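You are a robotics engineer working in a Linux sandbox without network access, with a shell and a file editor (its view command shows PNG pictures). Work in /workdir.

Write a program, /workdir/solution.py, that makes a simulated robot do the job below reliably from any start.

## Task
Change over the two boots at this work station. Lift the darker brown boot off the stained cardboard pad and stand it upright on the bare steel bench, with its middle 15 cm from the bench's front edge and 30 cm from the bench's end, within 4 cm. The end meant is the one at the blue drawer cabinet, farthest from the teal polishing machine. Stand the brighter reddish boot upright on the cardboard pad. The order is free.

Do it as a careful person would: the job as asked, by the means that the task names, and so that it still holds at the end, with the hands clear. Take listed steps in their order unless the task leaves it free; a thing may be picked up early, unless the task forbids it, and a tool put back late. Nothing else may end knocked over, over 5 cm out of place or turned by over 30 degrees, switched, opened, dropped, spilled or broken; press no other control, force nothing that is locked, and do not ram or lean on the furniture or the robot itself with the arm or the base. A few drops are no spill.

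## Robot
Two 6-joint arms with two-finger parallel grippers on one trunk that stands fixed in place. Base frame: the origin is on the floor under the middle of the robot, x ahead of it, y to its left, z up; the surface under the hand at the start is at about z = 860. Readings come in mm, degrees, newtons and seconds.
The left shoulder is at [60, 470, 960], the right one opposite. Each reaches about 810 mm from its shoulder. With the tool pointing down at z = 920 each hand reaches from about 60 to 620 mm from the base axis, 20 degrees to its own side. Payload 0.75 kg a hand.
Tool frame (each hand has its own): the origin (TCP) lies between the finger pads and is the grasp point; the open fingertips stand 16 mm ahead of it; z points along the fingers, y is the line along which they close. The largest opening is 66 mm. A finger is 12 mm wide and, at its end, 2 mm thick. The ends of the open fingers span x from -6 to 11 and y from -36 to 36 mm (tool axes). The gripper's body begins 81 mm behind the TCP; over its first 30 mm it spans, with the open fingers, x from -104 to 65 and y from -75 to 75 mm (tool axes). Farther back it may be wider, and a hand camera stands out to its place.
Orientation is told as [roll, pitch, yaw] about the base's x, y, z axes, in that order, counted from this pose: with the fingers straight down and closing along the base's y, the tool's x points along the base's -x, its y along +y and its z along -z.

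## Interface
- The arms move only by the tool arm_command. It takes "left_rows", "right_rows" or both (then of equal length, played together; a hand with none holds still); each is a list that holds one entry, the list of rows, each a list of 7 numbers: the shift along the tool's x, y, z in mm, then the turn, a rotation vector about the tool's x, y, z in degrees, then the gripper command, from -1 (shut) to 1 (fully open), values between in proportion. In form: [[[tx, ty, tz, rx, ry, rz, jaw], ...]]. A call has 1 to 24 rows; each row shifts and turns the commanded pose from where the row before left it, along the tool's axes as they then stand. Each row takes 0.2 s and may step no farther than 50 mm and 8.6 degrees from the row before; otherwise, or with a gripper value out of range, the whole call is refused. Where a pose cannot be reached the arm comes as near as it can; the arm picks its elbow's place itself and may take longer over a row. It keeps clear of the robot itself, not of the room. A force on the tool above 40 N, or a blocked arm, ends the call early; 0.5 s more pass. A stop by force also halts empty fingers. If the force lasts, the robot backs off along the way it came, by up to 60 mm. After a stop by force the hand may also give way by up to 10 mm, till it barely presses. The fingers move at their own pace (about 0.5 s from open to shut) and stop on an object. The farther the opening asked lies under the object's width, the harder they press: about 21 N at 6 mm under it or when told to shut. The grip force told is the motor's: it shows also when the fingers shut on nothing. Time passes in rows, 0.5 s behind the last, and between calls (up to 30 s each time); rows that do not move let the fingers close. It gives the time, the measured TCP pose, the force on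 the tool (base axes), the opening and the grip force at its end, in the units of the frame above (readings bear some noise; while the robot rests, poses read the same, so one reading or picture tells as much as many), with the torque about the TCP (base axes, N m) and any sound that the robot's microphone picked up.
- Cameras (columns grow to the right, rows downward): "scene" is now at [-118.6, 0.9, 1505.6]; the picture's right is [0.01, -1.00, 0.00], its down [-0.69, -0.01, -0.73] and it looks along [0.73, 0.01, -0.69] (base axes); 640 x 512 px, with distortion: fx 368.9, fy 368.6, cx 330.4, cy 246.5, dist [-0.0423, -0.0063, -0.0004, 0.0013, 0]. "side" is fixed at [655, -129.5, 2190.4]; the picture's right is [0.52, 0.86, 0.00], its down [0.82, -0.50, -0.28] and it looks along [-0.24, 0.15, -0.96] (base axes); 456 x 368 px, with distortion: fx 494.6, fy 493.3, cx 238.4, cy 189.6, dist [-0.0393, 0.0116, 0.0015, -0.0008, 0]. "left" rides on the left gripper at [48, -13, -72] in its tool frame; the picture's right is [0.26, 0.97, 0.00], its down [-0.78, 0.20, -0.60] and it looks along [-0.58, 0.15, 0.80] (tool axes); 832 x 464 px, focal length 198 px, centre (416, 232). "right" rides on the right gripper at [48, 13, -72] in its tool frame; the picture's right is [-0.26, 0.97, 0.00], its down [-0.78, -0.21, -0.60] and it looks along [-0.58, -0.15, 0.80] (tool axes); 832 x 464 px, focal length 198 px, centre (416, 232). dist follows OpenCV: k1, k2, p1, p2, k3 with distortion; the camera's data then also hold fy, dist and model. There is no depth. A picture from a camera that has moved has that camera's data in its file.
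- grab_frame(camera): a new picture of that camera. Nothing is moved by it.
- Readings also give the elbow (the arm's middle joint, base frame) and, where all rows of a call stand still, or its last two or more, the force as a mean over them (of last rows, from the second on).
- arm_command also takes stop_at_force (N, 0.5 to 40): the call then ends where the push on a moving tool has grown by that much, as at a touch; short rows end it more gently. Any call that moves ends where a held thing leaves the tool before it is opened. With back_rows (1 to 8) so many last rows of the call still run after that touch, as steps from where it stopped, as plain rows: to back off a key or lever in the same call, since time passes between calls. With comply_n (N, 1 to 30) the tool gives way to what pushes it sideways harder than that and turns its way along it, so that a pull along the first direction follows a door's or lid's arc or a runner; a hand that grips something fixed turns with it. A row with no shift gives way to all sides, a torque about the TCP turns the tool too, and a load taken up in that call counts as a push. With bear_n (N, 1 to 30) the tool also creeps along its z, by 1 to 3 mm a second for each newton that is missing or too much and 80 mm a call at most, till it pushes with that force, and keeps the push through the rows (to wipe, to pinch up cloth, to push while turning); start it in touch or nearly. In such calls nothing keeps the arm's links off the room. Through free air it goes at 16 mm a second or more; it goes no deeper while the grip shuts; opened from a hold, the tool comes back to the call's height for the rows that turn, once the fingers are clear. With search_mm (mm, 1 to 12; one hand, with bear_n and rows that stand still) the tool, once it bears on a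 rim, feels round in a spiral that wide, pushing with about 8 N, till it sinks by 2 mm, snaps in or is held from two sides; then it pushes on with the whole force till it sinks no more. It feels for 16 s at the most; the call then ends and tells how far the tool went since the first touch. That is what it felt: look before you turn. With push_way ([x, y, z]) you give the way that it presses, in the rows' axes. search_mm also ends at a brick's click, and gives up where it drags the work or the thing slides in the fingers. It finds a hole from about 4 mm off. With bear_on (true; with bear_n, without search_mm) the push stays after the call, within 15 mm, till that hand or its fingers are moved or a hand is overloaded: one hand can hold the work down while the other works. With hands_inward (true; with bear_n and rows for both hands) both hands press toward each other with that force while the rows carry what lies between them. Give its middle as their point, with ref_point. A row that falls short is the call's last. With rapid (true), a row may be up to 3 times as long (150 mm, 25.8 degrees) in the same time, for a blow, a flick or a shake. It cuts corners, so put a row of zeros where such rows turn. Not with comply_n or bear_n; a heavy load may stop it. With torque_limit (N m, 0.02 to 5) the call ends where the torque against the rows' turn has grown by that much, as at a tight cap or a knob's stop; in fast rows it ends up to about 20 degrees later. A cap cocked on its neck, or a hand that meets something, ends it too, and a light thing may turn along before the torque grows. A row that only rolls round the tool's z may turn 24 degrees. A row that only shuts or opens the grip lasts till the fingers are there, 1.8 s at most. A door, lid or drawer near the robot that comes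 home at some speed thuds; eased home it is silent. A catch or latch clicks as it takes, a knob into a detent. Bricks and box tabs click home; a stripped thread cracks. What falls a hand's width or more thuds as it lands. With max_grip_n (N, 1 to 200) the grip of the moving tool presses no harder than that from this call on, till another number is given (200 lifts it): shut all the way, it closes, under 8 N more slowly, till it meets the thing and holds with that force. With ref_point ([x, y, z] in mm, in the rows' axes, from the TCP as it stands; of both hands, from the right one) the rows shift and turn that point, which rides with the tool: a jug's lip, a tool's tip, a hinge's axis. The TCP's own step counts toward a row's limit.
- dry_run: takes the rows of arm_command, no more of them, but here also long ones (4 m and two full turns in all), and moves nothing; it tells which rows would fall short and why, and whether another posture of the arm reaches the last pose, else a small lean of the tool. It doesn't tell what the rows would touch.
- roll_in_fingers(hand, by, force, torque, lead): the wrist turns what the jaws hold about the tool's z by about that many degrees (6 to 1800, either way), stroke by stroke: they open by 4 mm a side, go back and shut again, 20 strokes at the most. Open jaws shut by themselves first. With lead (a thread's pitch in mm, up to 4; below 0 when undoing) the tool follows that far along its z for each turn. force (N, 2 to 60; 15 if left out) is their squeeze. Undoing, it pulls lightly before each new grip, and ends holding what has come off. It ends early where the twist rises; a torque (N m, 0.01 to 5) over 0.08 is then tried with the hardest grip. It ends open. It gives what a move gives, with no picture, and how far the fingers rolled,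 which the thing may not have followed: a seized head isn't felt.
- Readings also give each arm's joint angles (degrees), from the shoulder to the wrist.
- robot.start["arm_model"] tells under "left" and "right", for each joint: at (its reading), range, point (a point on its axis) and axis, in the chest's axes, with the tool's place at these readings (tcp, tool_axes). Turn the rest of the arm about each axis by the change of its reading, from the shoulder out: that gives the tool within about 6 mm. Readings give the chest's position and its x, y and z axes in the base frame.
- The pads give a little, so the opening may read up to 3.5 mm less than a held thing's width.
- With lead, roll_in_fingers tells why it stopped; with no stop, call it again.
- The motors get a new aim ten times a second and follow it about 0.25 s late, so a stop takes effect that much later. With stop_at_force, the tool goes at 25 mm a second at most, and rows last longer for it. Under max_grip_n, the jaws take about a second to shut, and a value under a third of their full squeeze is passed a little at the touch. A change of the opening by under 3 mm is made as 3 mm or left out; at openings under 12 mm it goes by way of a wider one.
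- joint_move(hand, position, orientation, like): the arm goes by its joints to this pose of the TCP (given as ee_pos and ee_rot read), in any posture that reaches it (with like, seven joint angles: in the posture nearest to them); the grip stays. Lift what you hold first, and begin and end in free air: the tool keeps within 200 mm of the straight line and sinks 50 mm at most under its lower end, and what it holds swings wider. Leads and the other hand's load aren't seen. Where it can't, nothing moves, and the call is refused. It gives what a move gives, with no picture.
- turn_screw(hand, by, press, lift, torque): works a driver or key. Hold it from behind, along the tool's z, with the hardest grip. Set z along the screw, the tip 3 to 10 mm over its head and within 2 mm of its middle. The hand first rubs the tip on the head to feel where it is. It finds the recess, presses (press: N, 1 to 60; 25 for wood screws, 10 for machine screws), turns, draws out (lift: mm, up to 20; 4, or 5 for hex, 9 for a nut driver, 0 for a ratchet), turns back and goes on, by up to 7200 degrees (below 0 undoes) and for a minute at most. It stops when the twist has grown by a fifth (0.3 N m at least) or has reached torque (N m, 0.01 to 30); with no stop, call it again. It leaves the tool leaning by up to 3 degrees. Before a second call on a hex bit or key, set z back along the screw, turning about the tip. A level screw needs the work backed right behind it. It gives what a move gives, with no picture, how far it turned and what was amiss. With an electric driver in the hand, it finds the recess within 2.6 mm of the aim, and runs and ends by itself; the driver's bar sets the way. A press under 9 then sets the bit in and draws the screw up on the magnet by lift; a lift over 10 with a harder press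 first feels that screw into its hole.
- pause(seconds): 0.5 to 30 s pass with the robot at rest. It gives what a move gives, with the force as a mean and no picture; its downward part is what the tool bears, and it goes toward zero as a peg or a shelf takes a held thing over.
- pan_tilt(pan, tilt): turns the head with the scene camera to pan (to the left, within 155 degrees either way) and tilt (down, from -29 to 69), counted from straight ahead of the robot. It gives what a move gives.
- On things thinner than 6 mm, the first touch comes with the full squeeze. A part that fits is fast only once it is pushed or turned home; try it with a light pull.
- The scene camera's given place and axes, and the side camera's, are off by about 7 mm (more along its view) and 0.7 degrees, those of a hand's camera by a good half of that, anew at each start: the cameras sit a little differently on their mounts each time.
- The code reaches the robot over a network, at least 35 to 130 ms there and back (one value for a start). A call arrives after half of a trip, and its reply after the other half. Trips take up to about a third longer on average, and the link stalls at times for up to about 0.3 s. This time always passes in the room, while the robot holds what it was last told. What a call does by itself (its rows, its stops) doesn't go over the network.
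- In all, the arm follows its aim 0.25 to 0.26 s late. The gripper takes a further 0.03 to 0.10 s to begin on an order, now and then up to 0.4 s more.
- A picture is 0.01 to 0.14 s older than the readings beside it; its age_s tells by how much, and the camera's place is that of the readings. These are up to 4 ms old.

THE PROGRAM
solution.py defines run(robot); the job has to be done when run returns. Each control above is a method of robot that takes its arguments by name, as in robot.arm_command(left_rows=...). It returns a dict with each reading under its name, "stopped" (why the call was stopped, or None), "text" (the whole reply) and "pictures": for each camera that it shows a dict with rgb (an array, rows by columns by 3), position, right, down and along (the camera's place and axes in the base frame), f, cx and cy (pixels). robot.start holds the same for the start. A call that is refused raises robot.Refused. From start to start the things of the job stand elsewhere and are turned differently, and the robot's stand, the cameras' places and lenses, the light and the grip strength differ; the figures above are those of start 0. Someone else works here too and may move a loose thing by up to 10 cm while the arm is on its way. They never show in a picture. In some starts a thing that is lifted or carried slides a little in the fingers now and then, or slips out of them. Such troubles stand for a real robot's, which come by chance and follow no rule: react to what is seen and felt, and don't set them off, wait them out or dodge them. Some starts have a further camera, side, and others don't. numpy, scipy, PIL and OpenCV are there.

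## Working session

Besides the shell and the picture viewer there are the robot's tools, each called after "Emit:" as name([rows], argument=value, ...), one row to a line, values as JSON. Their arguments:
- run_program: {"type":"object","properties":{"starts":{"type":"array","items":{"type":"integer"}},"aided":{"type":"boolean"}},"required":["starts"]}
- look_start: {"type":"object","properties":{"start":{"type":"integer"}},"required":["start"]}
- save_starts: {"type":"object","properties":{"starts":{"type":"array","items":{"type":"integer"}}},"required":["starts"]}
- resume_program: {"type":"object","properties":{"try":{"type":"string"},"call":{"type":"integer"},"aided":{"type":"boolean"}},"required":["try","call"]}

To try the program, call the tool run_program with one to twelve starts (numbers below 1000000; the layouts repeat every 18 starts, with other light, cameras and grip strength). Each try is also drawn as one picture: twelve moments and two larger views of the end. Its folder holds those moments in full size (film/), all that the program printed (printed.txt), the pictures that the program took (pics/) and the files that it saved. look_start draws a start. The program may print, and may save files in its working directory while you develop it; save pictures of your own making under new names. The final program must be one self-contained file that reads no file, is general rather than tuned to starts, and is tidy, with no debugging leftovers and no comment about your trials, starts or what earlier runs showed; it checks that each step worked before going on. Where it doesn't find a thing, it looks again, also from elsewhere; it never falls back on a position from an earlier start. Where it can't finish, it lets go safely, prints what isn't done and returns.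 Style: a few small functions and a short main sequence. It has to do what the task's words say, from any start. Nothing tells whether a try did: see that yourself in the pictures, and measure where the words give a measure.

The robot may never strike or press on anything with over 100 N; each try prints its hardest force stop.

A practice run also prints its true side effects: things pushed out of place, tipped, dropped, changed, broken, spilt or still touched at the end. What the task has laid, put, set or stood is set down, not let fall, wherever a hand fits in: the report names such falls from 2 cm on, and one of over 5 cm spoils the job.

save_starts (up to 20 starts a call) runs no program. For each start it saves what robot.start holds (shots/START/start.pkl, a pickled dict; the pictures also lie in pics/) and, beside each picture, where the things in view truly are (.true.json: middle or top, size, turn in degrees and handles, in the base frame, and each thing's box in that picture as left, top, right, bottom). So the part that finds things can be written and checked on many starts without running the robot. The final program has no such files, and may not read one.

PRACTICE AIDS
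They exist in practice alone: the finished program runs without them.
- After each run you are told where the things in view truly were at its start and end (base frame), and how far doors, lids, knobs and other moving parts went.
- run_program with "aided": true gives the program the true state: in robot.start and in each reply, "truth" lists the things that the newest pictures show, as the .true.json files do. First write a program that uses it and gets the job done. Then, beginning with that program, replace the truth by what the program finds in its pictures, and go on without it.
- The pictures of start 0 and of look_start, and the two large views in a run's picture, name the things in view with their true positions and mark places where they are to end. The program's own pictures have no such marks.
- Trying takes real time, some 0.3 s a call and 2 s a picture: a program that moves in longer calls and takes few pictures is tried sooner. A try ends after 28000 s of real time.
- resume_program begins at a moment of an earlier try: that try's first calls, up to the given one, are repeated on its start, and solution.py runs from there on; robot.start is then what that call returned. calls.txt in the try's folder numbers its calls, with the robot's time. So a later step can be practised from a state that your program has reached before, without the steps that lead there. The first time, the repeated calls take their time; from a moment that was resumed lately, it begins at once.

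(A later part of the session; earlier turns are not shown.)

Emit:
run_program(starts=[18,19,20,21,22,24,25,27,28,30,32,34], aided=true)

```text
start 18: the program ran to its end; ended at 141 s after 154 calls; force stops 0; side effects: none; picture: runs/015_start18/film.png
truly, at the start (base frame, mm): dark right boot middle [579.0, 179.0, 962.0], turned 90.0 degrees; reddish left boot middle [348.0, 249.0, 959.0], turned -91.0 degrees; stained cardboard pad middle [590.0, 230.0, 862.0], turned 90.0 degrees
truly, at the end (base frame, mm): dark right boot middle [450.0, -155.0, 958.0], turned 43.0 degrees; finishing bench top top [642.0, 750.0, 860.0], turned -90.0 degrees; reddish left boot middle [595.0, 276.0, 962.0], turned -86.0 degrees; stained cardboard pad middle [590.0, 235.0, 862.0], turned 90.0 degrees

start 19: the program ran to its end; ended at 149 s after 164 calls; force stops 1, the hardest at 40 N; side effects: none; picture: runs/015_start19/film.png
truly, at the start (base frame, mm): dark right boot middle [629.0, 179.0, 962.0], turned 90.0 degrees; reddish left boot middle [405.0, 247.0, 959.0], turned 90.0 degrees; stained cardboard pad middle [640.0, 230.0, 862.0], turned 90.0 degrees
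truly, at the end (base frame, mm): dark right boot middle [512.0, -133.0, 958.0], turned -39.0 degrees; finishing bench top top [692.0, 750.0, 860.0], turned -90.0 degrees; reddish left boot middle [636.0, 265.0, 962.0], turned 86.0 degrees; stained cardboard pad middle [639.0, 232.0, 862.0], turned 90.0 degrees

start 20: the program ran to its end; ended at 147 s after 159 calls; force stops 0; side effects: none; picture: runs/015_start20/film.png
truly, at the start (base frame, mm): dark right boot middle [579.0, 129.0, 962.0], turned 90.0 degrees; finishing bench top top [642.0, 700.0, 860.0], turned -90.0 degrees; reddish left boot middle [384.0, 253.0, 959.0], turned 102.0 degrees; stained cardboard pad middle [590.0, 180.0, 862.0], turned 90.0 degrees
truly, at the end (base frame, mm): dark right boot middle [453.0, -189.0, 958.0], turned -40.0 degrees; finishing bench top top [642.0, 700.0, 860.0], turned -90.0 degrees; reddish left boot middle [603.0, 195.0, 962.0], turned 77.0 degrees; stained cardboard pad middle [588.0, 184.0, 862.0], turned 90.0 degrees

start 21: the program ran to its end; ended at 177 s after 200 calls; force stops 0; side effects: none; picture: runs/015_start21/film.png
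truly, at the start (base frame, mm): dark right boot middle [579.0, 129.0, 962.0], turned 90.0 degrees; reddish left boot middle [373.0, 189.0, 959.0], turned 94.0 degrees; stained cardboard pad middle [590.0, 180.0, 862.0], turned 90.0 degrees
truly, at the end (base frame, mm): dark right boot middle [458.0, -197.0, 958.0], turned 57.0 degrees; finishing bench top top [642.0, 700.0, 860.0], turned -90.0 degrees; reddish left boot middle [592.0, 209.0, 962.0], turned 90.0 degrees; stained cardboard pad middle [589.0, 183.0, 862.0], turned 90.0 degrees

start 22: the program ran to its end; ended at 245 s after 241 calls; force stops 0; side effects: none; picture: runs/015_start22/film.png
truly, at the start (base frame, mm): dark right boot middle [629.0, 179.0, 962.0], turned 90.0 degrees; reddish left boot middle [406.0, 232.0, 959.0], turned 97.0 degrees; stained cardboard pad middle [640.0, 230.0, 862.0], turned 90.0 degrees
truly, at the end (base frame, mm): dark right boot middle [496.0, -159.0, 958.0], turned -31.0 degrees; finishing bench top top [692.0, 750.0, 860.0], turned -90.0 degrees; reddish left boot middle [647.0, 265.0, 962.0], turned 83.0 degrees; stained cardboard pad middle [643.0, 234.0, 862.0], turned 90.0 degrees
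With the dark boot: it slipped in the fingers.
With the dark boot: it slipped in the fingers.
With the reddish boot: it slipped in the fingers.

start 24: the program ran to its end; ended at 142 s after 155 calls; force stops 0; side effects: none; picture: runs/015_start24/film.png
truly, at the start (base frame, mm): dark right boot middle [579.0, 179.0, 962.0], turned 90.0 degrees; reddish left boot middle [372.0, 278.0, 959.0], turned 78.0 degrees; stained cardboard pad middle [590.0, 230.0, 862.0], turned 90.0 degrees
truly, at the end (base frame, mm): dark right boot middle [451.0, -144.0, 958.0], turned -30.0 degrees; finishing bench top top [642.0, 750.0, 860.0], turned -90.0 degrees; reddish left boot middle [587.0, 269.0, 962.0], turned 86.0 degrees; stained cardboard pad middle [590.0, 235.0, 862.0], turned 90.0 degrees

start 25: the program ran to its end; ended at 133 s after 151 calls; force stops 0; side effects: none; picture: runs/015_start25/film.png
truly, at the start (base frame, mm): dark right boot middle [629.0, 179.0, 962.0], turned 90.0 degrees; reddish left boot middle [407.0, 282.0, 959.0], turned 103.0 degrees; stained cardboard pad middle [640.0, 230.0, 862.0], turned 90.0 degrees
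truly, at the end (base frame, mm): dark right boot middle [503.0, -148.0, 958.0], turned 4.0 degrees; finishing bench top top [692.0, 750.0, 860.0], turned -90.0 degrees; reddish left boot middle [633.0, 266.0, 962.0], turned 96.0 degrees; stained cardboard pad middle [642.0, 231.0, 862.0], turned 90.0 degrees

start 27: the program ran to its end; ended at 202 s after 219 calls; force stops 0; side effects: none; picture: runs/015_start27/film.png
truly, at the start (base frame, mm): dark right boot middle [579.0, 129.0, 962.0], turned 90.0 degrees; reddish left boot middle [366.0, 185.0, 959.0], turned 110.0 degrees; stained cardboard pad middle [590.0, 180.0, 862.0], turned 90.0 degrees
truly, at the end (base frame, mm): dark right boot middle [455.0, -208.0, 958.0], turned 59.0 degrees; finishing bench top top [642.0, 700.0, 860.0], turned -90.0 degrees; reddish left boot middle [588.0, 204.0, 962.0], turned 90.0 degrees; stained cardboard pad middle [590.0, 182.0, 862.0], turned 90.0 degrees
With the dark boot: a boot has been moved.

start 28: the program ran to its end; ended at 162 s after 175 calls; force stops 0; side effects: none; picture: runs/015_start28/film.png
truly, at the start (base frame, mm): dark right boot middle [579.0, 179.0, 962.0], turned 90.0 degrees; reddish left boot middle [396.0, 249.0, 959.0], turned 88.0 degrees; stained cardboard pad middle [590.0, 230.0, 862.0], turned 90.0 degrees
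truly, at the end (base frame, mm): dark right boot middle [451.0, -146.0, 958.0], turned 25.0 degrees; finishing bench top top [642.0, 750.0, 860.0], turned -90.0 degrees; reddish left boot middle [597.0, 264.0, 962.0], turned 91.0 degrees; stained cardboard pad middle [593.0, 236.0, 862.0], turned 90.0 degrees
With the reddish boot: it slipped in the fingers.

start 30: the program ran to its end; ended at 197 s after 185 calls; force stops 0; side effects: none; picture: runs/015_start30/film.png
truly, at the start (base frame, mm): dark right boot middle [579.0, 179.0, 962.0], turned 90.0 degrees; reddish left boot middle [389.0, 264.0, 959.0], turned 76.0 degrees; stained cardboard pad middle [590.0, 230.0, 862.0], turned 90.0 degrees
truly, at the end (base frame, mm): dark right boot middle [451.0, -147.0, 958.0], turned 16.0 degrees; finishing bench top top [642.0, 750.0, 860.0], turned -90.0 degrees; reddish left boot middle [609.0, 269.0, 962.0], turned 86.0 degrees; stained cardboard pad middle [590.0, 238.0, 862.0], turned 90.0 degrees
With the dark boot: a boot has been moved.
With the dark boot: it slipped in the fingers.

start 32: the program ran to its end; ended at 139 s after 144 calls; force stops 0; side effects: none; picture: runs/015_start32/film.png
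truly, at the start (base frame, mm): dark right boot middle [579.0, 129.0, 962.0], turned 90.0 degrees; reddish left boot middle [389.0, 197.0, 959.0], turned 80.0 degrees; stained cardboard pad middle [590.0, 180.0, 862.0], turned 90.0 degrees
truly, at the end (base frame, mm): dark right boot middle [451.0, -200.0, 958.0], turned 17.0 degrees; finishing bench top top [642.0, 700.0, 860.0], turned -90.0 degrees; reddish left boot middle [591.0, 203.0, 962.0], turned 87.0 degrees; stained cardboard pad middle [590.0, 183.0, 862.0], turned 90.0 degrees

start 34: the program ran to its end; ended at 257 s after 263 calls; force stops 0; side effects: none; picture: runs/015_start34/film.png
truly, at the start (base frame, mm): dark right boot middle [579.0, 179.0, 962.0], turned 90.0 degrees; finishing bench top top [642.0, 750.0, 860.0], turned -90.0 degrees; reddish left boot middle [364.0, 239.0, 959.0], turned 82.0 degrees; stained cardboard pad middle [590.0, 230.0, 862.0], turned 90.0 degrees
truly, at the end (base frame, mm): dark right boot middle [451.0, -143.0, 958.0], turned -34.0 degrees; finishing bench top top [642.0, 750.0, 860.0], turned -90.0 degrees; reddish left boot middle [575.0, 283.0, 962.0], turned 94.0 degrees; stained cardboard pad middle [581.0, 250.0, 862.0], turned 89.0 degrees
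With the dark boot: it slipped in the fingers.
With the dark boot: it slipped in the fingers.
With the dark boot: it slipped in the fingers.
With the reddish boot: it slipped in the fingers.
```

```bash
cd /workdir && python3 dev/dig.py '015_*' | cut -c1-200; python3 dev/t23.py '015_*' | cut -c1-120
```

```text
== runs/015_start18
dark l-1/45 (580,188 y81) (440,-52 y-9) 537 550 550 | w [11.9, 7.1] low 11,27,26,21,24,31,22,19,17,-3 t 13 stops 0 pad 589 236
dark r1/25 (437,-75 y4) (445,-144 y34) 521 531 521 | w [4.8, 4.8] low 26,34,31,22,27,0 t 3 stops 0 pad 589 236
redd l1/25 (345,251 y-93) (590,272 y-93) 362 533 533 | w [6.5, 6.1] low 22,35,32,32,32,31,29,29,30,3 t 2 stops 0 pad 590 235
== runs/015_start19
dark l-1/55 (634,181 y83) (514,-59 y3) 557 568 568 | w [11.6, 11.0] low 23,32,33,43,47,39,37,34,48,41,-1 t 3 stops 0 pad 639 232
dark r1/35 (518,-49 y2) (506,-127 y-38) 568 568 497 | w [8.6, 6.8] low 31,8,18,18,30,29,27,26,-3 t 6 stops 1 pad 639 232
redd l-1/35 (412,251 y89) (638,270 y89) 416 567 567 | w [9.3, 9.1] low 21,32,36,31,33,32,33,31,33,4 t 2 stops 0 pad 639 232
== runs/015_start20
dark l-1/55 (584,123 y82) (465,-98 y2) 560 564 564 | w [11.6, 11.2] low 25,35,30,32,43,39,40,38,38,53,43,0 t 4 stops 0 pad 588 184
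dark r1/25 (470,-92 y1) (455,-193 y-29) 531 531 459 | w [7.6, 6.0] low 25,35,34,35,31,30,-1 t 6 stops 0 pad 588 184
redd l-1/35 (390,250 y102) (592,213 y92) 426 562 562 | w [8.4, 6.0] low 16,19,22,18,18,18,18,18,2 t 11 stops 0 pad 588 184
== runs/015_start21
redd l-1/25 (385,200 y92) (398,321 y92) 466 466 403 | w [6.1, 6.5] low 25,31,28,27,28,0 t 4 stops 0 pad 590 180
dark l-1/45 (588,135 y82) (408,-6 y72) 578 578 571 | w [12.2, 8.1] low 7,26,31,31,32,23,31,31,26,0 t 13 stops 0 pad 589 183
dark r-1/25 (417,-26 y81) (452,-203 y61) 552 552 471 | w [5.8, 5.6] low 25,33,32,34,37,34,33,35,-1 t 3 stops 0 pad 589 183
redd l-1/35 (398,314 y93) (591,226 y93) 378 558 557 | w [9.7, 9.5] low 28,31,32,30,30,33,33,3 t 4 stops 0 pad 589 183
== runs/015_start22
dark l-1/55 (631,180 y83) (492,-81 y3) 556 568 568 | w [11.2, 7.0] low 24,34,27,30,36,21,19,15,19,34,24,-3 t 9 stops 0 pad 640 233
dark r1/25 (499,-94 y9) (496,-149 y-11) 557 557 514 | w [7.3, 4.0] low 0,0 t 1 stops 0 pad 640 233 it slipped in the fingers.
dark r1/25 (501,-83 y4) (497,-145 y-16) 560 560 515 | w [6.1, 0.0] low 0 t 0 stops 0 pad 640 233 it slipped in the fingers.
dark r1/25 (498,-88 y-1) (496,-151 y-21) 552 552 510 | w [6.5, 6.2] low 23,34,25,31,31,0 t 1 stops 0 pad 640 233
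redd l-1/35 (407,231 y96) (646,267 y86) 437 571 571 | w [8.1, 0.0] low 22,34,38,0 t 1 stops 1 pad 640 233 it slipped in the fingers.
redd l-1/35 (477,232 y96) (647,268 y86) 478 571 571 | w [9.4, 9.0] low 19,29,36,29,29,30,30,4 t 3 stops 0 pad 643 234
== runs/015_start24
dark l-1/45 (585,192 y84) (468,-49 y4) 543 556 556 | w [12.0, 11.6] low 23,34,36,36,46,29,36,39,46,38,-1 t 4 stops 0 pad 588 235
dark r1/25 (462,-68 y5) (452,-161 y-35) 542 542 475 | w [7.6, 7.2] low 23,28,31,32,28,28,-1 t 3 stops 0 pad 588 235
redd l-1/25 (375,288 y77) (586,278 y87) 388 562 553 | w [6.4, 6.4] low 27,34,37,34,36,34,34,36,35,4 t 1 stops 0 pad 590 235
== runs/015_start25
dark l-1/55 (629,178 y83) (508,-62 y3) 556 566 566 | w [10.4, 10.1] low 25,35,27,30,51,39,25,32,40,47,36,0 t 2 stops 0 pad 640 232
dark r1/35 (511,-72 y1) (504,-151 y1) 550 550 508 | w [10.8, 10.1] low 17,31,29,34,31,0 t 1 stops 0 pad 640 232
redd l-1/45 (408,281 y92) (633,265 y92) 393 558 558 | w [11.5, 11.2] low 16,33,39,32,35,34,32,30,31,3 t 2 stops 0 pad 642 231
== runs/015_start27
redd l-1/45 (372,175 y99) (399,299 y89) 469 469 370 | w [12.0, 9.1] low 13,26,26,23,23,24,-1 t 6 stops 0 pad 590 180
dark l-1/45 (584,120 y82) (384,0 y72) 584 584 557 | w [10.8, 10.4] low 20,30,37,39,31,31,32,32,37,37,37,-1 t 3 stops 0 pad 589 182
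dark r-1/25 (395,-12 y70) (460,-229 y80) 563 563 449 | w [] low  t  stops 0 pad 589 182 a boot has been moved.
dark r-1/25 (392,-34 y71) (461,-219 y61) 545 545 468 | w [5.5, 5.6] low 24,36,28,37,37,36,36,35,0 t 1 stops 0 pad 589 182
redd l-1/35 (412,304 y103) (596,204 y93) 408 573 573 | w [9.0, 8.8] low 25,31,32,30,29,28,28,28,3 t 2 stops 0 pad 590 182
== runs/015_start28
dark l-1/45 (577,174 y81) (455,-65 y1) 543 560 560 | w [11.8, 7.0] low 19,37,21,22,17,22,11,17,32,19,-3 t 10 stops 0 pad 589 234
dark r1/25 (462,-84 y6) (450,-149 y26) 534 534 512 | w [5.9, 4.1] low 0,1,2,6,6,0 t 2 stops 0 pad 589 234
redd l-1/25 (394,242 y86) (585,259 y86) 436 566 560 | w [6.7, 0.0] low 18,30,33,0 t 3 stops 0 pad 592 236 it slipped in the fingers.
redd l-1/25 (464,237 y89) (579,260 y89) 486 564 558 | w [5.2, 4.4] low 26,34,38,33,34,34,2 t 7 stops 0 pad 593 236
== runs/015_start30
dark l-1/45 (590,182 y82) (472,-59 y2) 550 566 566 | w [] low  t  stops 0 pad 590 230 a boot has been moved.
dark l-1/45 (583,177 y82) (463,-63 y2) 547 563 563 | w [10.8, 0.0] low 26,28,4 t 1 stops 1 pad 590 234 it slipped in the fingers.
dark l-1/45 (587,174 y74) (449,-67 y4) 537 557 557 | w [11.6, 8.2] low 23,31,33,31,38,29,24,21,35,40,32,-3 t 10 stops 0 pad 590 238
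dark r1/25 (455,-87 y8) (451,-143 y18) 529 529 506 | w [6.5, 6.3] low 26,25,30,30,0 t 2 stops 0 pad 590 238
redd l-1/25 (396,324 y75) (592,275 y85) 382 557 557 | w [5.5, 4.4] low 23,33,37,35,33,27,25,27,2 t 7 stops 0 pad 590 238
== runs/015_start32
dark l-1/55 (583,124 y81) (440,-115 y1) 556 563 563 | w [12.3, 7.7] low 16,22,24,24,27,37,19,26,41,31,-4 t 12 stops 0 pad 589 182
dark r1/25 (447,-134 y13) (445,-190 y23) 503 504 488 | w [6.2, 6.2] low 26,34,32,31,0 t 1 stops 0 pad 589 182
redd l-1/35 (393,192 y78) (591,208 y88) 426 558 558 | w [8.4, 8.1] low 17,29,33,28,28,27,27,25,3 t 3 stops 0 pad 590 183
== runs/015_start34
dark l-1/45 (582,178 y82) (463,-62 y2) 547 562 562 | w [12.6, 4.4] low 4,11,4 t 2 stops 0 pad 589 234 it slipped in the fingers.
dark l-1/55 (587,176 y105) (450,-150 y15) 583 594 594 | w [12.2, 0.0] low 15,32,4 t 1 stops 1 pad 581 240 it slipped in the fingers.
dark l-1/45 (583,180 y94) (464,-61 y4) 572 572 561 | w [11.8, 0.0] low 24,38,31,4 t 1 stops 1 pad 579 245 it slipped in the fingers.
dark l-1/35 (545,105 y68) (445,-36 y18) 559 562 562 | w [7.4, 7.0] low 24,32,32,38,34,34,-1 t 2 stops 0 pad 579 249
dark r1/25 (443,-40 y6) (451,-155 y-34) 547 547 477 | w [6.3, 6.3] low 20,36,23,30,42,37,38,0 t 3 stops 0 pad 579 249
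redd l-1/25 (366,236 y81) (575,279 y91) 418 556 548 | w [6.3, 0.0] low 20,18,0 t 1 stops 1 pad 579 249 it slipped in the fingers.
redd l-1/25 (368,235 y86) (574,280 y86) 426 542 542 | w [6.7, 6.7] low 21,34,37,33,34,35,34,34,4 t 1 stops 0 pad 581 250
tilt 25
18 d r+1 tcp -10 0 165 r4 sh0.7 w5 F33 push -1 tw 10 | t 1/3 sl 2
18 r l+1 tcp -8 0 165 r-3 sh0.8 w6 F33 push -1 tw 3 | t 1/2 sl 2
20 d r+1 tcp -11 0 160 r-5 sh0.6 w8 F30 push -2 tw -10 | t 1/2 sl 3
21 r l-1 tcp -10 1 161 r2 sh0.7 w6 F25 push -2 tw 1 | t 1/4 sl 0
21 d r-1 tcp -11 1 163 r0 sh0.8 w6 F25 push -2 tw 5 | t 2/2 sl 0
22 d r+1 tcp -12 2 158 r0 sh0.6 w7 F33 push -1 tw -3 | t 1/1 sl 31
22 d r+1 tcp -10 2 167 r0 sh0.7 w6 F33 push 0 tw -8 | t 1/1 sl 2
24 d r+1 tcp -10 -1 162 r-3 sh0.6 w8 F32 push -1 tw 4 | t 2/3 sl -0
24 r l-1 tcp -9 1 162 r-1 sh0.7 w6 F31 push 0 tw 2 | t 1/1 sl 0
27 d r-1 tcp -12 3 164 r1 sh0.7 w6 F27 push -3 tw 0 | t 1/1 sl 1
28 d r+1 tcp -9 1 167 r2 sh0.6 w6 F20 push 0 tw 0 | t 0/1 sl 27
28 r l-1 tcp -10 2 165 r0 sh0.7 w7 F21 push -1 tw -2 | t 1/2 sl 0
28 r l-1 tcp -9 2 166 r5 sh0.6 w5 F21 push 0 tw 1 | t 3/3 sl 2
30 d r+1 tcp -11 2 161 r2 sh0.7 w6 F20 push -1 tw 1 | t 1/2 sl 0
30 r l-1 tcp -11 1 167 r2 sh0.7 w6 F20 push -2 tw 0 | t 1/7 sl 5
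32 d r+1 tcp -10 2 160 r4 sh0.7 w6 F29 push 0 tw -5 | t 1/1 sl 1
34 d r+1 tcp -12 2 164 r1 sh0.7 w6 F32 push -1 tw 0 | t 1/3 sl -0
34 r l-1 tcp -10 2 164 r1 sh0.8 w6 F32 push 0 tw -3 | t 1/1 sl 1
34 r l-1 tcp -10 3 164 r1 sh0.8 w7 F32 push 1 tw -8 | t 1/1 sl 1
tilt 35
19 d r+1 tcp -11 1 161 r4 sh0.6 w9 F30 push 0 tw 5 | t 1/5 sl 1
19 r l-1 tcp -9 2 165 r2 sh0.7 w9 F31 push 1 tw 4 | t 1/2 sl 1
20 r l-1 tcp -11 1 164 r5 sh0.6 w8 F30 push 0 tw 1 | t 4/11 sl 3
21 r l-1 tcp -10 0 162 r2 sh0.7 w10 F25 push 0 tw 4 | t 1/3 sl 0
22 r l-1 tcp -10 -0 168 r0 sh0.7 w8 F33 push 1 tw 3 | t 1/0 sl 0
22 r l-1 tcp -10 1 165 r0 sh0.8 w9 F33 push 1 tw 5 | t 1/1 sl 2
25 d r+1 tcp -10 1 164 r-1 sh0.7 w11 F33 push -2 tw 6 | t 1/1 sl 0
27 r l-1 tcp -10 2 164 r3 sh0.5 w9 F26 push 0 tw 3 | t 0/2 sl 3
32 r l-1 tcp -14 2 167 r3 sh0.8 w8 F29 push -3 tw 3 | t 1/3 sl 0
34 d l-1 tcp -10 1 164 r2 sh0.8 w7 F32 push -2 tw 11 | t 1/2 sl 2
tilt 45
18 d l-1 tcp -16 -4 169 r-3 sh0.5 w12 F33 push 3 tw 10 | t 11/8 sl 12
21 d l-1 tcp -12 -1 165 r-0 sh0.7 w12 F25 push 2 tw 6 | t 9/11 sl 3
24 d l-1 tcp -14 -1 167 r-3 sh0.5 w12 F31 push 0 tw 12 | t 1/3 sl 0
25 r l-1 tcp -12 0 165 r1 sh0.7 w12 F33 push 0 tw 8 | t 2/1 sl 2
27 r l-1 tcp -10 1 166 r1 sh0.4 w12 F27 push 3 tw 3 | t 6/6 sl 5
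27 d l-1 tcp -10 1 164 r3 sh0.6 w11 F27 push -2 tw 11 | t 0/2 sl 2
28 d l-1 tcp -12 1 166 r-0 sh0.7 w12 F21 push 0 tw 10 | t 1/9 sl 12
30 d l-1 tcp -12 1 166 r2 sh0.7 w11 F20 push 0 tw 9 | t 1/1 sl -1
30 d l-1 tcp -11 1 166 r2 sh0.7 w12 F20 push 0 tw 10 | t 1/9 sl 2
34 d l-1 tcp -10 0 165 r-2 sh0.5 w13 F32 push 2 tw 5 | t 1/2 sl 21
34 d l-1 tcp -12 -2 165 r-1 sh0.6 w12 F32 push 2 tw 9 | t 1/0 sl -0
tilt 55
19 d l-1 tcp -10 -1 170 r0 sh0.6 w12 F30 push -2 tw 11 | t 1/3 sl -0
20 d l-1 tcp -11 1 170 r2 sh0.6 w12 F30 push -1 tw 11 | t 1/4 sl 0
22 d l-1 tcp -13 -3 172 r-2 sh0.4 w11 F33 push -1 tw 10 | t 1/8 sl 6
25 d l-1 tcp -13 -1 174 r0 sh0.6 w10 F33 push -1 tw 11 | t 1/1 sl 2
32 d l-1 tcp -14 -0 171 r2 sh0.5 w12 F28 push 0 tw 9 | t 9/12 sl 2
34 d l-1 tcp -12 -0 172 r0 sh0.6 w12 F32 push 2 tw 9 | t 1/1 sl 1
```

```bash
cd /workdir && grep -v "^    bared" runs/015_start34/log.txt | head -60 | cut -c1-200; echo; grep -A14 -m1 "grip -1" runs/015_start20/log.txt | cut -c1-200; echo;  grep -B3 -A14 -m1 "grip -1" runs/015_start18/log.txt | cut -c1-200
```

```text
SURVEY t10 bench (294,-448,860 y0) pad (290,683,0 y90) [448.5 223.7] {'dark': '(280,631,0 y92)', 'reddish': '(65,689,0 y80)'} | true dark(579,179,962 y90 t0 f864) redd(364,239,959 y82 t0 f860) stai(59
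  plan ('left', -1, 45) cost 133 obst 1 (571,184,860 y82) -> (452,-56,860 y2) span 536 552 552
  plan ('left', -1, 35) cost 131 obst 0 (571,184,860 y92) -> (371,23,860 y82) span 564 564 557
MOVE dark Goal(place=(150, 300), yaw=None, on_pad=False)
  plan ('left', -1, 45) cost 133 obst 1 (571,184,860 y82) -> (452,-56,860 y2) span 536 552 552
    see 0.92 grip [ 581.4  163.3 1018.2] ypr [88.8 -1.1  1.5] moved [-13.2  -9.7   1.2] tcp in boot [  0.3 174.7  91.3]
  plan ('left', -1, 45) cost 140 obst 1 (581,171,860 y82) -> (462,-69,860 y2) span 551 567 567
    see 0.78 grip [ 582.   170.3 1021.3] ypr [87.4 -1.   1.1] moved [ 7.1 -0.5  2.9] tcp in boot [-18.5  24.2  54.7]
  plan ('left', -1, 45) cost 137 obst 1 (582,178,860 y82) -> (463,-62,860 y2) span 547 562 562
    see 0.72 grip [ 588.   170.6 1018.6] ypr [88.1 -0.8  1.9] moved [ 0.6 -6.  -2.5] tcp in boot [-9.6 28.1 61.7]
    take t27 [ 586.6  168.  1034.2] err [-0.3  1.5  6.6] [-0.6 -0.2 -0.4] span 544 w 65.9 dark(579,179,962 y90 t0 f864)
    see 0.43 grip [ 585.7  171.2 1020.3] ypr [88.1 -0.8  2. ] moved [0.5 2.4 1.6] tcp in boot [-2.9 -0.5 14. ]
    take t28 [ 586.3  168.5 1027.5] err [ 1.8  1.4 -1.7] [ 0.1  0.1 -0. ] span 543 w 65.9 dark(579,179,962 y90 t0 f864)
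    see 0.53 grip [ 585.7  171.2 1019.2] ypr [88.1 -1.1  2. ] moved [ 0.1 -0.  -1. ] tcp in boot [-2.5 -0.4  8.3]
    grip -1 w 12.6 F 32 [ 585.   166.5 1027.2] dark(579,181,962 y85 t0 f864)
    carry t31 [ 583.8  167.8 1051. ] err [ -1.2   1.3 -11.2] [0.5 1.2 0. ] span 555 w 4.8 dark(577,177,965 y113 t1 f864)
    carry t32 [ 585.1  167.  1057.6] err [ 0.1  0.5 -4.6] [-0.   0.5  0.2] span 557 w 4.4 dark(579,176,971 y113 t2 f871)
    carry t34 [ 591.7  166.9 1048.7] err [ 6.6 -0.1 31.5] [-1.5 -3.8  0.2] span 546 w 4.4 dark(584,175,963 y113 t0 f864)
With the dark boot: it slipped in the fingers.
    grip 1 w 65.1 F 0 [ 589.9  168.7 1041. ] dark(585,175,962 y113 t0 f864)
    let_go t36 [ 587.8  168.6 1062.2] err [-2.1 -0.1 -9.8] [ 0.5  0.9 -0.4] span 554 w 65.5 dark(585,175,962 y113 t0 f864)
    let_go t37 [ 589.   167.9 1069.5] err [-0.9 -0.8 -2.5] [ 0.1  0.6 -0. ] span 558 w 65.5 dark(585,175,962 y113 t0 f864)
    let_go t38 [ 539.7  193.7 1122.8] err [ 3.6 -4.4  2.8] [-0.3 -0.8  0.1] span 535 w 65.5 dark(585,175,962 y113 t0 f864)
SURVEY t42 bench (294,-448,860 y0) pad (289,687,0 y90) [448. 220.] {'dark': '(288,626,0 y114)', 'reddish': '(65,689,0 y80)'} | true dark(585,175,962 y113 t0 f864) redd(364,239,959 y82 t0 f860) stai(58
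  plan ('left', -1, 55) cost 154 obst 1 (579,180,860 y105) -> (442,-147,860 y15) span 575 587 587
  plan ('left', -1, 55) cost 154 obst 0 (579,180,860 y105) -> (442,-147,860 y15) span 575 587 587
MOVE dark Goal(place=(150, 300), yaw=None, on_pad=False)
  plan ('left', -1, 55) cost 154 obst 1 (579,180,860 y105) -> (442,-147,860 y15) span 575 587 587
    see 0.91 grip [ 592.4  163.1 1016.9] ypr [111.8  -1.4   1.9] moved [-12.6  -5.2  -0.1] tcp in boot [  4.3 171.9  92.5]
  plan ('left', -1, 55) cost 187 obst 1 (589,170,860 y105) -> (470,-70,860 y5) span 588 588 546
    see 0.74 grip [ 590.5  169.  1020.2] ypr [111.   -1.4   1.5] moved [ 6.3 -0.3  3.1] tcp in boot [-14.   30.9  49.9]
  plan ('left', -1, 55) cost 177 obst 1 (587,176,860 y105) -> (450,-150,860 y15) span 583 594 594
    see 0.69 grip [ 588.1  167.5 1020.5] ypr [112.7  -1.7  -0.5] moved [-0.5  2.8  0.2] tcp in boot [-8.5 23.5 52. ]
    take t61 [ 588.7  164.4 1042. ] err [0.4 2.6 7.7] [-0.6 -0.4 -0.3] span 580 w 65.5 dark(585,175,962 y113 t0 f864)
    see 0.43 grip [ 588.4  169.  1018.2] ypr [112.7  -1.9  -0.5] moved [ 1.2 -0.8 -2.3] tcp in boot [-3.6  1.3 23.9]
    take t62 [ 590.1  164.2 1034.3] err [1.5 1.  2.3] [-0.2 -0.6  0.1] span 580 w 65.5 dark(585,175,962 y113 t0 f864)
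    see 0.57 grip [ 587.4  168.4 1019.1] ypr [112.7  -1.9  -0.3] moved [-0.1  1.1  0.9] tcp in boot [-4.4 -0.9 15.4]
    take t63 [ 588.7  164.3 1034.4] err [1.  1.7 0.1] [-0.3 -0.8  0.6] span 580 w 65.9 dark(585,175,963 y113 t0 f864)
    see 0.57 grip [ 587.3  168.3 1019.7] ypr [112.7  -1.8  -0.1] moved [-0.1  0.2  0.7] tcp in boot [-3.8  0.2 14.8]
    grip -1 w 12.2 F 32 [ 589.1  163.9 1034.8] dark(585,177,963 y104 t0 f864)
    carry t66 [ 580.4  168.8 1048.5] err [  0.4  -4.4 -21.3] [ 0.7  2.2 -0.1] span 581 w 11.8 dark(575,182,976 y105 t1 f875)
    carry t67 [ 578.6  172.3 1065. ] err [-1.4 -0.9 -4.8] [ 0.5  1.2 -0.1] span 581 w 11.8 dark(575,185,992 y105 t1 f892)
   !! STOPPED stopped in row 4 (left hand): the held thing left the tool; the commanded pose is now the measured one
    carry t69 [ 569.9  156.6 1086.5] err [ 5.1 12.7 16.7] [-0.9 -1.8  6.3] span 553 w 0.0 dark(579,179,962 y102 t0 f864)
With the dark boot: it slipped in the fingers.
    grip 1 w 65.9 F 0 [ 569.4  156.5 1085.8] dark(579,179,962 y102 t0 f864)
    let_go t72 [ 521.   185.8 1111.7] err [ 2.5 -2.  -8.3] [ 0.8  0.2 -0. ] span 517 w 65.9 dark(579,179,962 y102 t0 f864)
SURVEY t76 bench (294,-448,860 y0) pad (281,692,0 y89) [448.8 222.4] {'dark': '(281,630,0 y104)', 'reddish': '(65,689,0 y81)'} | true dark(579,179,962 y102 t0 f864) redd(364,239,959 y82 t0 f860) stai(
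  plan ('left', -1, 45) cost 135 obst 1 (571,184,860 y94) -> (452,-57,860 y4) span 561 561 551
  plan ('left', -1, 45) cost 135 obst 0 (571,184,860 y94) -> (452,-57,860 y4) span 561 561 551
MOVE dark Goal(place=(150, 300), yaw=None, on_pad=False)
  plan ('left', -1, 45) cost 135 obst 1 (571,184,860 y94) -> (452,-57,860 y4) span 561 561 551
    see 0.93 grip [ 584.   165.6 1017.6] ypr [100.5  -1.2   1.9] moved [-12.7  -7.9   0.6] tcp in boot [ -2.  169.1  92.9]
  plan ('left', -1, 45) cost 150 obst 1 (582,173,860 y94) -> (463,-67,860 y4) span 575 575 565
    see 0.80 grip [ 585.1  171.8 1020.2] ypr [98.6 -0.9  1.8] moved [ 6.  -2.2  2.5] tcp in boot [-15.6  27.9  53.8]
  plan ('left', -1, 45) cost 145 obst 1 (583,180,860 y94) -> (464,-61,860 y4) span 572 572 561
    see 0.76 grip [ 584.   171.9 1020.1] ypr [98.4 -0.5  1.1] moved [ 0.3  1.  -0.1] tcp in boot [-9.6 21.  57.1]
    take t95 [ 582.2  168.  1037.5] err [-1.4  0.3  8.4] [-0.7 -0.4  0.1] span 561 w 65.9 dark(579,179,962 y102 t0 f864)
    see 0.53 grip [ 584.3  171.8 1020.1] ypr [98.7 -0.5  1.1] moved [-0.2 -0.2  0. ] tcp in boot [-3.3  3.  17.4]
    take t96 [ 583.7  168.2 1027. ] err [-0.2  0.6 -2.1] [-0.2  0.2 -0.3] span 560 w 65.9 dark(579,179,962 y102 t0 f864)

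    grip -1 w 11.6 F 30 [ 578.1  107.9 1038.8] dark(579,128,962 y79 t0 f864)
    carry t35 [ 575.7  109.  1060.9] err [ -2.4   1.1 -12.9] [0.4 1.4 0.4] span 566 w 11.2 dark(576,128,985 y80 t1 f885)
    carry t36 [ 578.1  106.6 1071.1] err [ 0.  -1.3 -2.7] [ 0.1  0.3 -0.2] span 569 w 11.2 dark(580,126,994 y79 t0 f895)
    carry t38 [ 595.4   88.4 1065.3] err [ 1.9 -2.4 -8.5] [0.8 0.5 0.5] span 557 w 11.2 dark(602,107,990 y60 t1 f890)
    carry t39 [ 594.4   88.7 1066.7] err [-1.   0.3 -7.1] [ 0.3  0.4 -0.4] span 557 w 11.2 dark(600,107,992 y60 t0 f892)
    carry t40 [ 595.3   88.5 1077.7] err [-0.1  0.1  3.9] [-0.1 -0.1 -0.2] span 561 w 11.2 dark(602,107,1002 y60 t1 f903)
    carry t42 [ 575.2   55.  1076.2] err [3.4 2.3 2.4] [-0.2 -0.6  0.8] span 553 w 11.2 dark(585,71,1001 y51 t2 f899)
    carry t43 [ 547.2   17.4 1074.3] err [-3.2  2.5  0.5] [ 0.7  0.  -0.2] span 553 w 11.2 dark(559,32,1001 y40 t2 f900)
    carry t45 [ 511.5  -24.2 1073.6] err [ 2.  -1.5 -0.2] [-0.2 -0.5 -0.3] span 552 w 11.2 dark(526,-13,1001 y30 t3 f898)
    carry t47 [ 467.8  -60.1 1071.7] err [-1.2  0.2 -2.1] [ 0.5 -0.3 -0.2] span 552 w 11.2 dark(483,-51,1000 y20 t3 f898)
    carry t49 [ 446.6  -95.2 1084.6] err [-2.7 -0.3 10.8] [-0.6 -0.7  0.3] span 577 w 11.2 dark(462,-93,1015 y0 t4 f913)
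    carry t50 [ 448.9  -95.7 1074.8] err [-0.4 -0.8  1. ] [ 0.1  0.1 -0.5] span 579 w 11.2 dark(464,-93,1006 y-1 t4 f903)
    carry t52 [ 450.4  -96.8 1031.1] err [ 1.1 -1.9  2.3] [-0.2 -0.4 -0.6] span 563 w 11.2 dark(467,-94,962 y-1 t4 f860)
    grip 1 w 66.0 F 0 [ 450.5  -95.8 1029.6] dark(466,-101,958 y-1 t0 f860)
    let_go t55 [ 450.4  -95.3 1069.3] err [-0.1  0.5 -2.7] [0.  0.2 0.3] span 575 w 66.0 dark(466,-101,958 y-1 t0 f860)

    see 0.50 grip [ 584.5  182.7 1009.9] ypr [93.3  2.9  3.1] moved [ 1.  -2.  -1.1] tcp in boot [-9.1  3.4 11.7]
    take t31 [ 581.8  175.4 1022.4] err [-1.9 -3.7  0.2] [-1.  -0.6  0.2] span 535 w 66.0 dark(579,179,962 y90 t0 f864)
    see 0.53 grip [ 584.5  183.2 1010.1] ypr [93.5  2.7  3.3] moved [ 0.5 -0.   0.3] tcp in boot [-8.2  3.8 11.7]
    grip -1 w 11.9 F 33 [ 583.8  180.8 1022.5] dark(579,182,962 y80 t0 f864)
    carry t34 [ 581.6  185.2 1039.7] err [ -2.2   4.4 -17.8] [0.8 1.8 0.6] span 546 w 7.1 dark(587,185,978 y93 t11 f871)
    carry t35 [ 585.5  181.5 1058.4] err [1.7 0.7 0.9] [0.1 0.3 0.1] span 552 w 7.1 dark(592,181,997 y92 t12 f887)
    carry t37 [ 544.5  136.  1059.2] err [ 0.7 -4.8  1.7] [-0.2 -0.3 -0.1] span 551 w 7.1 dark(552,134,998 y92 t13 f886)
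    carry t38 [ 524.1  101.1 1050.9] err [ 1.6  0.9 -6.6] [ 0.9 -0.2  0.6] span 544 w 7.1 dark(532,99,990 y83 t13 f881)
    carry t40 [ 517.6   60.1 1053.9] err [-2.2  0.4 -3.6] [ 0.6  0.3 -0.2] span 540 w 7.1 dark(526,55,991 y62 t11 f884)
    carry t42 [ 514.2   23.2 1064.1] err [-2.8  3.   6.6] [-0.2 -0.2 -0.4] span 551 w 7.1 dark(523,16,998 y42 t11 f891)
    carry t44 [ 477.7  -16.7 1058.3] err [3.1 1.6 0.8] [-0.1 -0.3  0.3] span 554 w 7.1 dark(487,-25,990 y23 t10 f882)
    carry t46 [ 433.5  -57.  1057.5] err [ 0.7 -0.8  0. ] [ 0.4 -0.1 -0. ] span 572 w 7.1 dark(442,-67,985 y4 t8 f879)
    carry t47 [ 433.8  -57.7 1056. ] err [ 1.  -1.5 -1.5] [ 0.2 -0.3 -0. ] span 571 w 7.1 dark(442,-68,984 y4 t8 f877)
    carry t49 [ 432.   -56.2 1036.8] err [-0.8 -0.  24.3] [-1.8 -1.4 -0.3] span 555 w 7.1 dark(440,-68,965 y3 t10 f857)
    grip 1 w 65.3 F 0 [ 432.2  -57.7 1038.4] dark(441,-77,962 y3 t4 f859)
    let_go t52 [ 429.9  -56.7 1064.5] err [-2.3  1.  -7.5] [ 0.8 -0.  -0.2] span 565 w 65.6 dark(442,-84,958 y2 t0 f860)
    let_go t52 [ 430.7  -58.1 1072.5] err [-1.5 -0.4  0.5] [ 0.3  0.  -0.5] span 569 w 65.6 dark(442,-84,958 y2 t0 f860)
    let_go t54 [ 396.3   -8.8 1115.2] err [ 2.7 -3.5 -4.8] [-0.3  0.4  0.5] span 537 w 65.6 dark(442,-84,958 y2 t0 f860)
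```

```bash
cd /workdir && grep -B4 -A9 "grip -1" runs/015_start28/log.txt | cut -c1-200 | head -45; cat dev/mont.py
```

```text
    take t28 [ 575.   162.2 1041.4] err [-0.6 -1.2 14.7] [-1.  -0.7  0.2] span 540 w 65.9 dark(579,179,962 y90 t0 f864)
    see 0.78 grip [ 575.9  168.9 1017.7] ypr [91.1  3.4  0.1] moved [2.  0.6 0.3] tcp in boot [-8.1  1.  23.3]
    take t30 [ 576.1  166.1 1026.7] err [ 1.2  0.7 -0.2] [-0.1 -0.4 -0. ] span 535 w 65.9 dark(579,179,962 y90 t0 f864)
    see 0.73 grip [ 575.2  170.1 1017.4] ypr [90.8  3.3  0.2] moved [ 1.2  0.6 -0.2] tcp in boot [-4.5 -0.8  9.1]
    grip -1 w 11.8 F 21 [ 576.9  166.8 1027. ] dark(580,179,962 y80 t0 f864)
    carry t32 [ 575.8  167.8 1044.3] err [ -1.1   1.  -17.7] [ 0.2  1.6 -0.1] span 545 w 11.5 dark(578,180,979 y81 t1 f879)
    carry t33 [ 577.9  168.2 1063.4] err [1.  1.4 1.4] [-0.1  0.2  0.4] span 551 w 11.5 dark(582,180,998 y81 t1 f897)
    carry t35 [ 589.6  125.  1062.5] err [-4.3 -2.   0.5] [0.6 0.1 0.1] span 557 w 7.0 dark(607,133,992 y68 t10 f881)
    carry t37 [ 576.6   90.5 1063.6] err [4.2 2.8 1.6] [-0.1 -0.3  0.1] span 557 w 7.0 dark(594,96,992 y58 t10 f882)
    carry t39 [ 550.5   50.8 1058.5] err [-0.4  2.2 -3.5] [0.4 0.2 0. ] span 558 w 7.0 dark(568,54,985 y48 t9 f877)
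    carry t40 [ 510.8    7.1 1063.1] err [ 0.2 -1.8  1.1] [-0.  -0.2 -0.6] span 561 w 7.0 dark(530,10,991 y47 t10 f882)
    carry t42 [ 471.3  -30.2 1052.5] err [ 2.9 -1.4 -9.5] [0.8 0.1 0.5] span 557 w 7.0 dark(488,-31,977 y28 t8 f871)
    carry t43 [ 469.7  -30.4 1058.6] err [-1.6 -0.2 -3.4] [ 0.2  0.1 -0.3] span 559 w 7.0 dark(486,-31,984 y28 t8 f877)
    carry t45 [ 444.2  -64.  1074.4] err [-1.9  1.  12.4] [-0.7 -0.9 -0. ] span 578 w 7.0 dark(458,-71,998 y7 t9 f892)
--
  plan ('right', 1, 25) cost 47 obst 1 (462,-84,860 y6) -> (450,-149,860 y26) span 534 534 512
    see 0.72 grip [ 453.7  -85.  1013.8] ypr [5.  1.9 1.7] moved [-0.2 -0.   0.5] tcp in boot [-8.3 -7.3 65.1]
    take t78 [ 454.8  -85.7 1024.7] err [ 2.9 -1.6  2.9] [ 0.3 -0.4 -0.4] span 536 w 65.9 dark(462,-84,958 y5 t0 f860)
    see 0.57 grip [ 455.5  -85.9 1014.3] ypr [5.8 1.8 1.8] moved [ 1.6 -1.   0.6] tcp in boot [-1.   0.6 10.4]
    grip -1 w 5.9 F 20 [ 454.4  -85.  1023.6] dark(462,-84,958 y5 t0 f860)
    carry t80 [ 453.3  -85.6 1050.2] err [-1.1 -0.6 -8.4] [-0.6  0.9  0.1] span 551 w 8.5 dark(461,-82,958 y4 t0 f860)
    carry t81 [ 454.5  -85.2 1052.8] err [ 0.1 -0.2 -5.8] [-0.6  0.6  0.1] span 553 w 3.7 dark(465,-82,961 y5 t1 f861)
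    carry t83 [ 457.9 -123.7 1057.2] err [ 3.6  2.6 -1.4] [ 0.4 -0.3 -0. ] span 543 w 3.7 dark(470,-117,965 y15 t2 f862)
    carry t84 [ 442.  -152.  1060.3] err [-0.9 -0.   1.7] [ 0.1 -0.2 -0.3] span 533 w 3.7 dark(453,-145,968 y24 t1 f866)
    carry t85 [ 440.2 -153.  1059.9] err [-2.7 -1.   1.3] [0.  0.1 0.1] span 532 w 3.7 dark(450,-146,967 y25 t1 f866)
    carry t87 [ 441.8 -152.3 1049. ] err [-1.1 -0.3 35.4] [ 2.7 -2.5  0. ] span 516 w 4.1 dark(451,-146,958 y25 t0 f860)
    grip 1 w 65.5 F 0 [ 443.5 -152.5 1025.4] dark(451,-146,958 y25 t0 f860)
    let_go t90 [ 442.9 -152.4 1068.3] err [-0.6  0.1 -3.7] [-0.1  0.2  0.3] span 535 w 65.5 dark(451,-146,958 y25 t0 f860)
    let_go t91 [ 407.1 -182.3 1121.8] err [2.5 1.9 1.8] [ 0.1 -0.2  0.3] span 529 w 65.5 dark(451,-146,958 y25 t0 f860)
--
    take t110 [ 394.8  231.6 1029.7] err [ 2.3 -1.   9.7] [-1.3 -0.6 -0.3] span 431 w 65.9 redd(396,249,959 y88 t0 f860)
    see 0.71 grip [ 391.   237.1 1013.1] ypr [87.5  3.9 -0.2] moved [2.9 0.6 1.5] tcp in boot [-6.5 -4.1 16.2]
    take t111 [ 393.1  235.7 1021. ] err [ 1.2  0.1 -0.2] [-0.3 -0.1  0.4] span 426 w 65.9 redd(396,249,959 y88 t0 f860)
    see 0.71 grip [ 390.9  237.7 1012.9] ypr [87.5  3.9 -0.3] moved [ 0.6  0.1 -0.1] tcp in boot [-2.5 -2.3  7.9]
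    grip -1 w 6.7 F 21 [ 393.4  236.2 1020.8] redd(396,248,958 y90 t0 f860)
    carry t114 [ 388.8  237.1 1041.4] err [ -4.6   0.9 -14.4] [1.  1.6 0.3] span 441 w 6.3 redd(390,249,979 y92 t1 f878)
    carry t116 [ 391.   235.6 1056.2] err [-2.4 -0.6  0.4] [-0.2  0.2 -0.3] span 446 w 6.3 redd(394,246,993 y91 t2 f890)
    carry t117 [ 434.1  236.9 1059.7] err [0.7 1.  3.9] [-0.3 -0.3  0.2] span 471 w 6.3 redd(437,247,996 y91 t2 f893)
    carry t119 [ 474.5  234.3 1060.9] err [ 1.1 -1.2  5.1] [-0.4 -1.1 -0.1] span 496 w 0.0 redd(470,243,962 y93 t3 f860)
With the reddish boot: it slipped in the fingers.
    grip 1 w 65.9 F 0 [ 474.6  233.8 1061.4] redd(469,243,962 y93 t4 f860)
    let_go t121 [ 475.4  234.7 1071.6] err [ 0.8  0.9 -0.4] [-0.  -0.  -0.1] span 503 w 65.9 redd(469,243,962 y93 t4 f860)
    let_go t122 [ 438.4  258.3 1122. ] err [4.5 0.1 2. ] [-0.4 -0.9  0.4] span 498 w 65.9 redd(469,243,962 y93 t4 f860)
SURVEY t125 bench (287,-448,860 y-1) pad (297,685,0 y90) [449.  222.5] {'dark': '(151,303,0 y26)', 'reddish': '(177,690,0 y90)'} | true dark(451,-146,958 y25 t0 f860) redd(469,243,962 y93 t4 f860) sta
--
import pickle, numpy as np, cv2, sys
def mont(ims, cols, name, scale=1):
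    h=max(i.shape[0] for i in ims); w=max(i.shape[1] for i in ims)
    rows=(len(ims)+cols-1)//cols
    M=np.zeros((rows*h,cols*w,3),np.uint8)
    for k,i in enumerate(ims):
        M[k//cols*h:k//cols*h+i.shape[0],k%cols*w:k%cols*w+i.shape[1]]=i
    if scale!=1: M=cv2.resize(M,None,fx=scale,fy=scale,interpolation=cv2.INTER_AREA if scale<1 else cv2.INTER_CUBIC)
    cv2.imwrite(name,M[...,::-1])
if __name__=='__main__':
    for part in range(3):
        ims=[]
        for s in range(part*6,part*6+6):
            d=pickle.load(open(f'shots/{s}/start.pkl','rb'))
            im=d['pictures']['scene']['rgb'].copy()
            cv2.putText(im,str(s),(10,30),0,1,(255,0,0),2)
            ims.append(im)
        mont(ims,3,f'dev/m{part}.png')
```

```bash
cd /workdir && grep -B5 -A5 "STOPPED" runs/015_start19/log.txt | cut -c1-220; grep -B3 "does not find" runs/013_start21/log.txt | cut -c1-200 | head -20; grep -h "    see" runs/015_*/log.txt | awk '{print $2}' | sort -n | uniq -c | head -20
```

```text
    see 0.68 grip [ 508.7  -57.3 1022.8] ypr [ 2.8 -3.1  4.5] moved [-1.2 -2.   0.4] tcp in boot [-3.7  4.8 -1. ]
    take t82 [ 505.9  -56.3 1027.4] err [ 0.6  1.2 -3.2] [0.2 0.2 0. ] span 558 w 65.9 dark(517,-64,958 y0 t0 f860)
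    see 0.60 grip [ 509.1  -57.3 1023.9] ypr [ 2.6 -2.9  4.5] moved [0.5 0.1 1.1] tcp in boot [-3.   1.4  3.6]
    grip -1 w 8.6 F 30 [ 505.9  -57.8 1028.9] dark(517,-65,959 y5 t0 f860)
    carry t85 [ 503.9  -60.4 1062.9] err [-2.  -2.6 -1. ] [-0.3  0.3 -0.4] span 570 w 8.4 dark(515,-69,992 y3 t1 f891)
   !! STOPPED stopped in row 3 (right hand): the force on the tool passed its limit at 40 N (the readings are from after the stop); the commanded pose is now the measured one
    carry t87 [ 508.2  -68.8 1038.7] err [  4.6  24.3 -25.2] [-1.6  2.2 13.9] span 560 w 7.4 dark(518,-77,969 y-5 t1 f868)
    carry t88 [ 509.   -66.  1051.9] err [  0.8   2.8 -12. ] [-0.3  1.2  0.6] span 572 w 7.2 dark(518,-75,982 y-5 t2 f878)
    carry t89 [ 511.4  -67.  1051.5] err [  3.2   1.8 -12.4] [-0.7  1.1 -0.1] span 573 w 7.2 dark(521,-77,981 y-5 t2 f878)
    carry t90 [ 508.8  -69.5 1062.6] err [ 0.6 -0.7 -1.3] [-0.1 -0.  -0.1] span 571 w 7.2 dark(519,-79,992 y-5 t2 f890)
    carry t92 [ 503.6  -93.4 1064.9] err [-0.  -0.3  1. ] [0.  0.1 0.2] span 535 w 7.0 dark(516,-102,994 y-19 t4 f889)
      1 0.37
      1 0.39
      1 0.40
      3 0.43
      1 0.44
      2 0.46
      1 0.47
      1 0.48
      1 0.49
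      2 0.50
      1 0.52
      6 0.53
      1 0.56
     10 0.57
      4 0.58
      3 0.59
      5 0.60
      4 0.62
     10 0.63
      1 0.64grep: runs/013_start21/log.txt: No such file or directory
```

```bash
cd /workdir && grep -B6 "does not find" runs/013_start21/printed.txt | cut -c1-200 | head -40
```

```text
  plan ('left', -1, 45) cost 1188 obst 1 (617,108,860 y92) -> (397,-32,860 y72) span 629 629 582
    see 0.87 grip [ 629.1  132.4 1022.6] ypr [92.7 -2.9 -0.3] moved [ 31.5 -13.4   5.6] tcp in boot [-25.8 169.2  96.9]
  plan ('left', -1, 45) cost 571 obst 1 (629,140,860 y92) -> (389,0,860 y82) span 618 618 574
    see 0.84 grip [617.8 133.9 995.2] ypr [92.9 -5.5  1.3] moved [  0.7  11.4 -27.4] tcp in boot [-7.2 37.  79.8]
  plan ('left', -1, 45) cost 286 obst 1 (617,142,860 y92) -> (377,2,860 y82) span 609 609 570
    see 0.27 grip [633.1 128.9 999.7] ypr [91.1 -7.9 -0.3] moved [ -5.3 -14.9   5.3] tcp in boot [ 5.4 39.6 68.9]
With the dark boot: the hand camera does not find it.
--
    see 0.89 grip [ 627.7  135.1 1022.9] ypr [92.6 -2.8 -0.2] moved [ 32.1 -14.3   5.9] tcp in boot [-27.6 173.3  95.4]
  plan ('left', -1, 45) cost 452 obst 1 (627,143,860 y92) -> (387,3,860 y82) span 614 614 571
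    see 0.80 grip [616.1 137.1 993.4] ypr [92.8 -5.8  2.1] moved [  1.1  11.7 -29.5] tcp in boot [-10.2  39.1  85.4]
  plan ('left', -1, 45) cost 215 obst 1 (616,145,860 y92) -> (376,5,860 y82) span 605 605 565
    bared 0.011 dark(616,135,962 y90 t0 f864) redd(396,309,959 y90 t0 f860)
    see 0.13 grip [627.6 137.1 998.4] ypr [92.9 -7.   1.1] moved [ -0.1 -11.3   5.4] tcp in boot [ 0.7 40.5 80.5]
With the dark boot: the hand camera does not find it.
--
SURVEY t128 bench (300,-512,860 y-0) pad (284,689,0 y89) [438.6 218.4] {'dark': '(313,628,0 y92)', 'reddish': '(96,796,0 y89)'} | true dark(615,136,962 y90 t0 f864) redd(396,309,959 y90 t0 f860) stai(
MOVE dark Goal(place=(150, 300), yaw=None, on_pad=False)
  plan ('left', -1, 45) cost 731 obst 1 (613,116,860 y92) -> (393,-24,860 y72) span 621 621 574
    see 0.90 grip [ 627.1  139.6 1022.9] ypr [92.3 -2.8 -0.1] moved [ 31.4 -14.7   5.9] tcp in boot [-26.8 170.9  94.2]
  plan ('left', -1, 45) cost 347 obst 1 (627,148,860 y92) -> (387,-12,860 y82) span 611 611 583
    see 0.12 grip [ 613.1  139.3 1019.6] ypr [92.   0.8  0.3] moved [ 0.1 14.  -3.3] tcp in boot [-13.4  24.5  57.9]
With the dark boot: the hand camera does not find it.
--
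SURVEY t145 bench (300,-512,860 y-0) pad (285,689,0 y89) [438.7 218.1] {'dark': '(313,628,0 y92)', 'reddish': '(96,796,0 y89)'} | true dark(615,136,962 y90 t0 f864) redd(396,309,959 y90 t0 f860) stai(
MOVE dark Goal(place=(150, 300), yaw=None, on_pad=False)
  plan ('left', -1, 45) cost 760 obst 1 (613,116,860 y92) -> (393,-24,860 y72) span 622 622 575
    see 0.88 grip [ 628.4  140.  1022.7] ypr [92.3 -2.9  0.3] moved [ 31.9 -15.8   5.7] tcp in boot [-24.6 177.7  96.2]
  plan ('left', -1, 45) cost 373 obst 1 (628,148,860 y92) -> (388,-12,860 y82) span 612 612 584
    see 0.12 grip [ 634.9  137.9 1028.4] ypr [92.2 -3.1 -0.5] moved [-2.1 -6.4  5.9] tcp in boot [-6.7 44.8 51.4]
With the dark boot: the hand camera does not find it.
```

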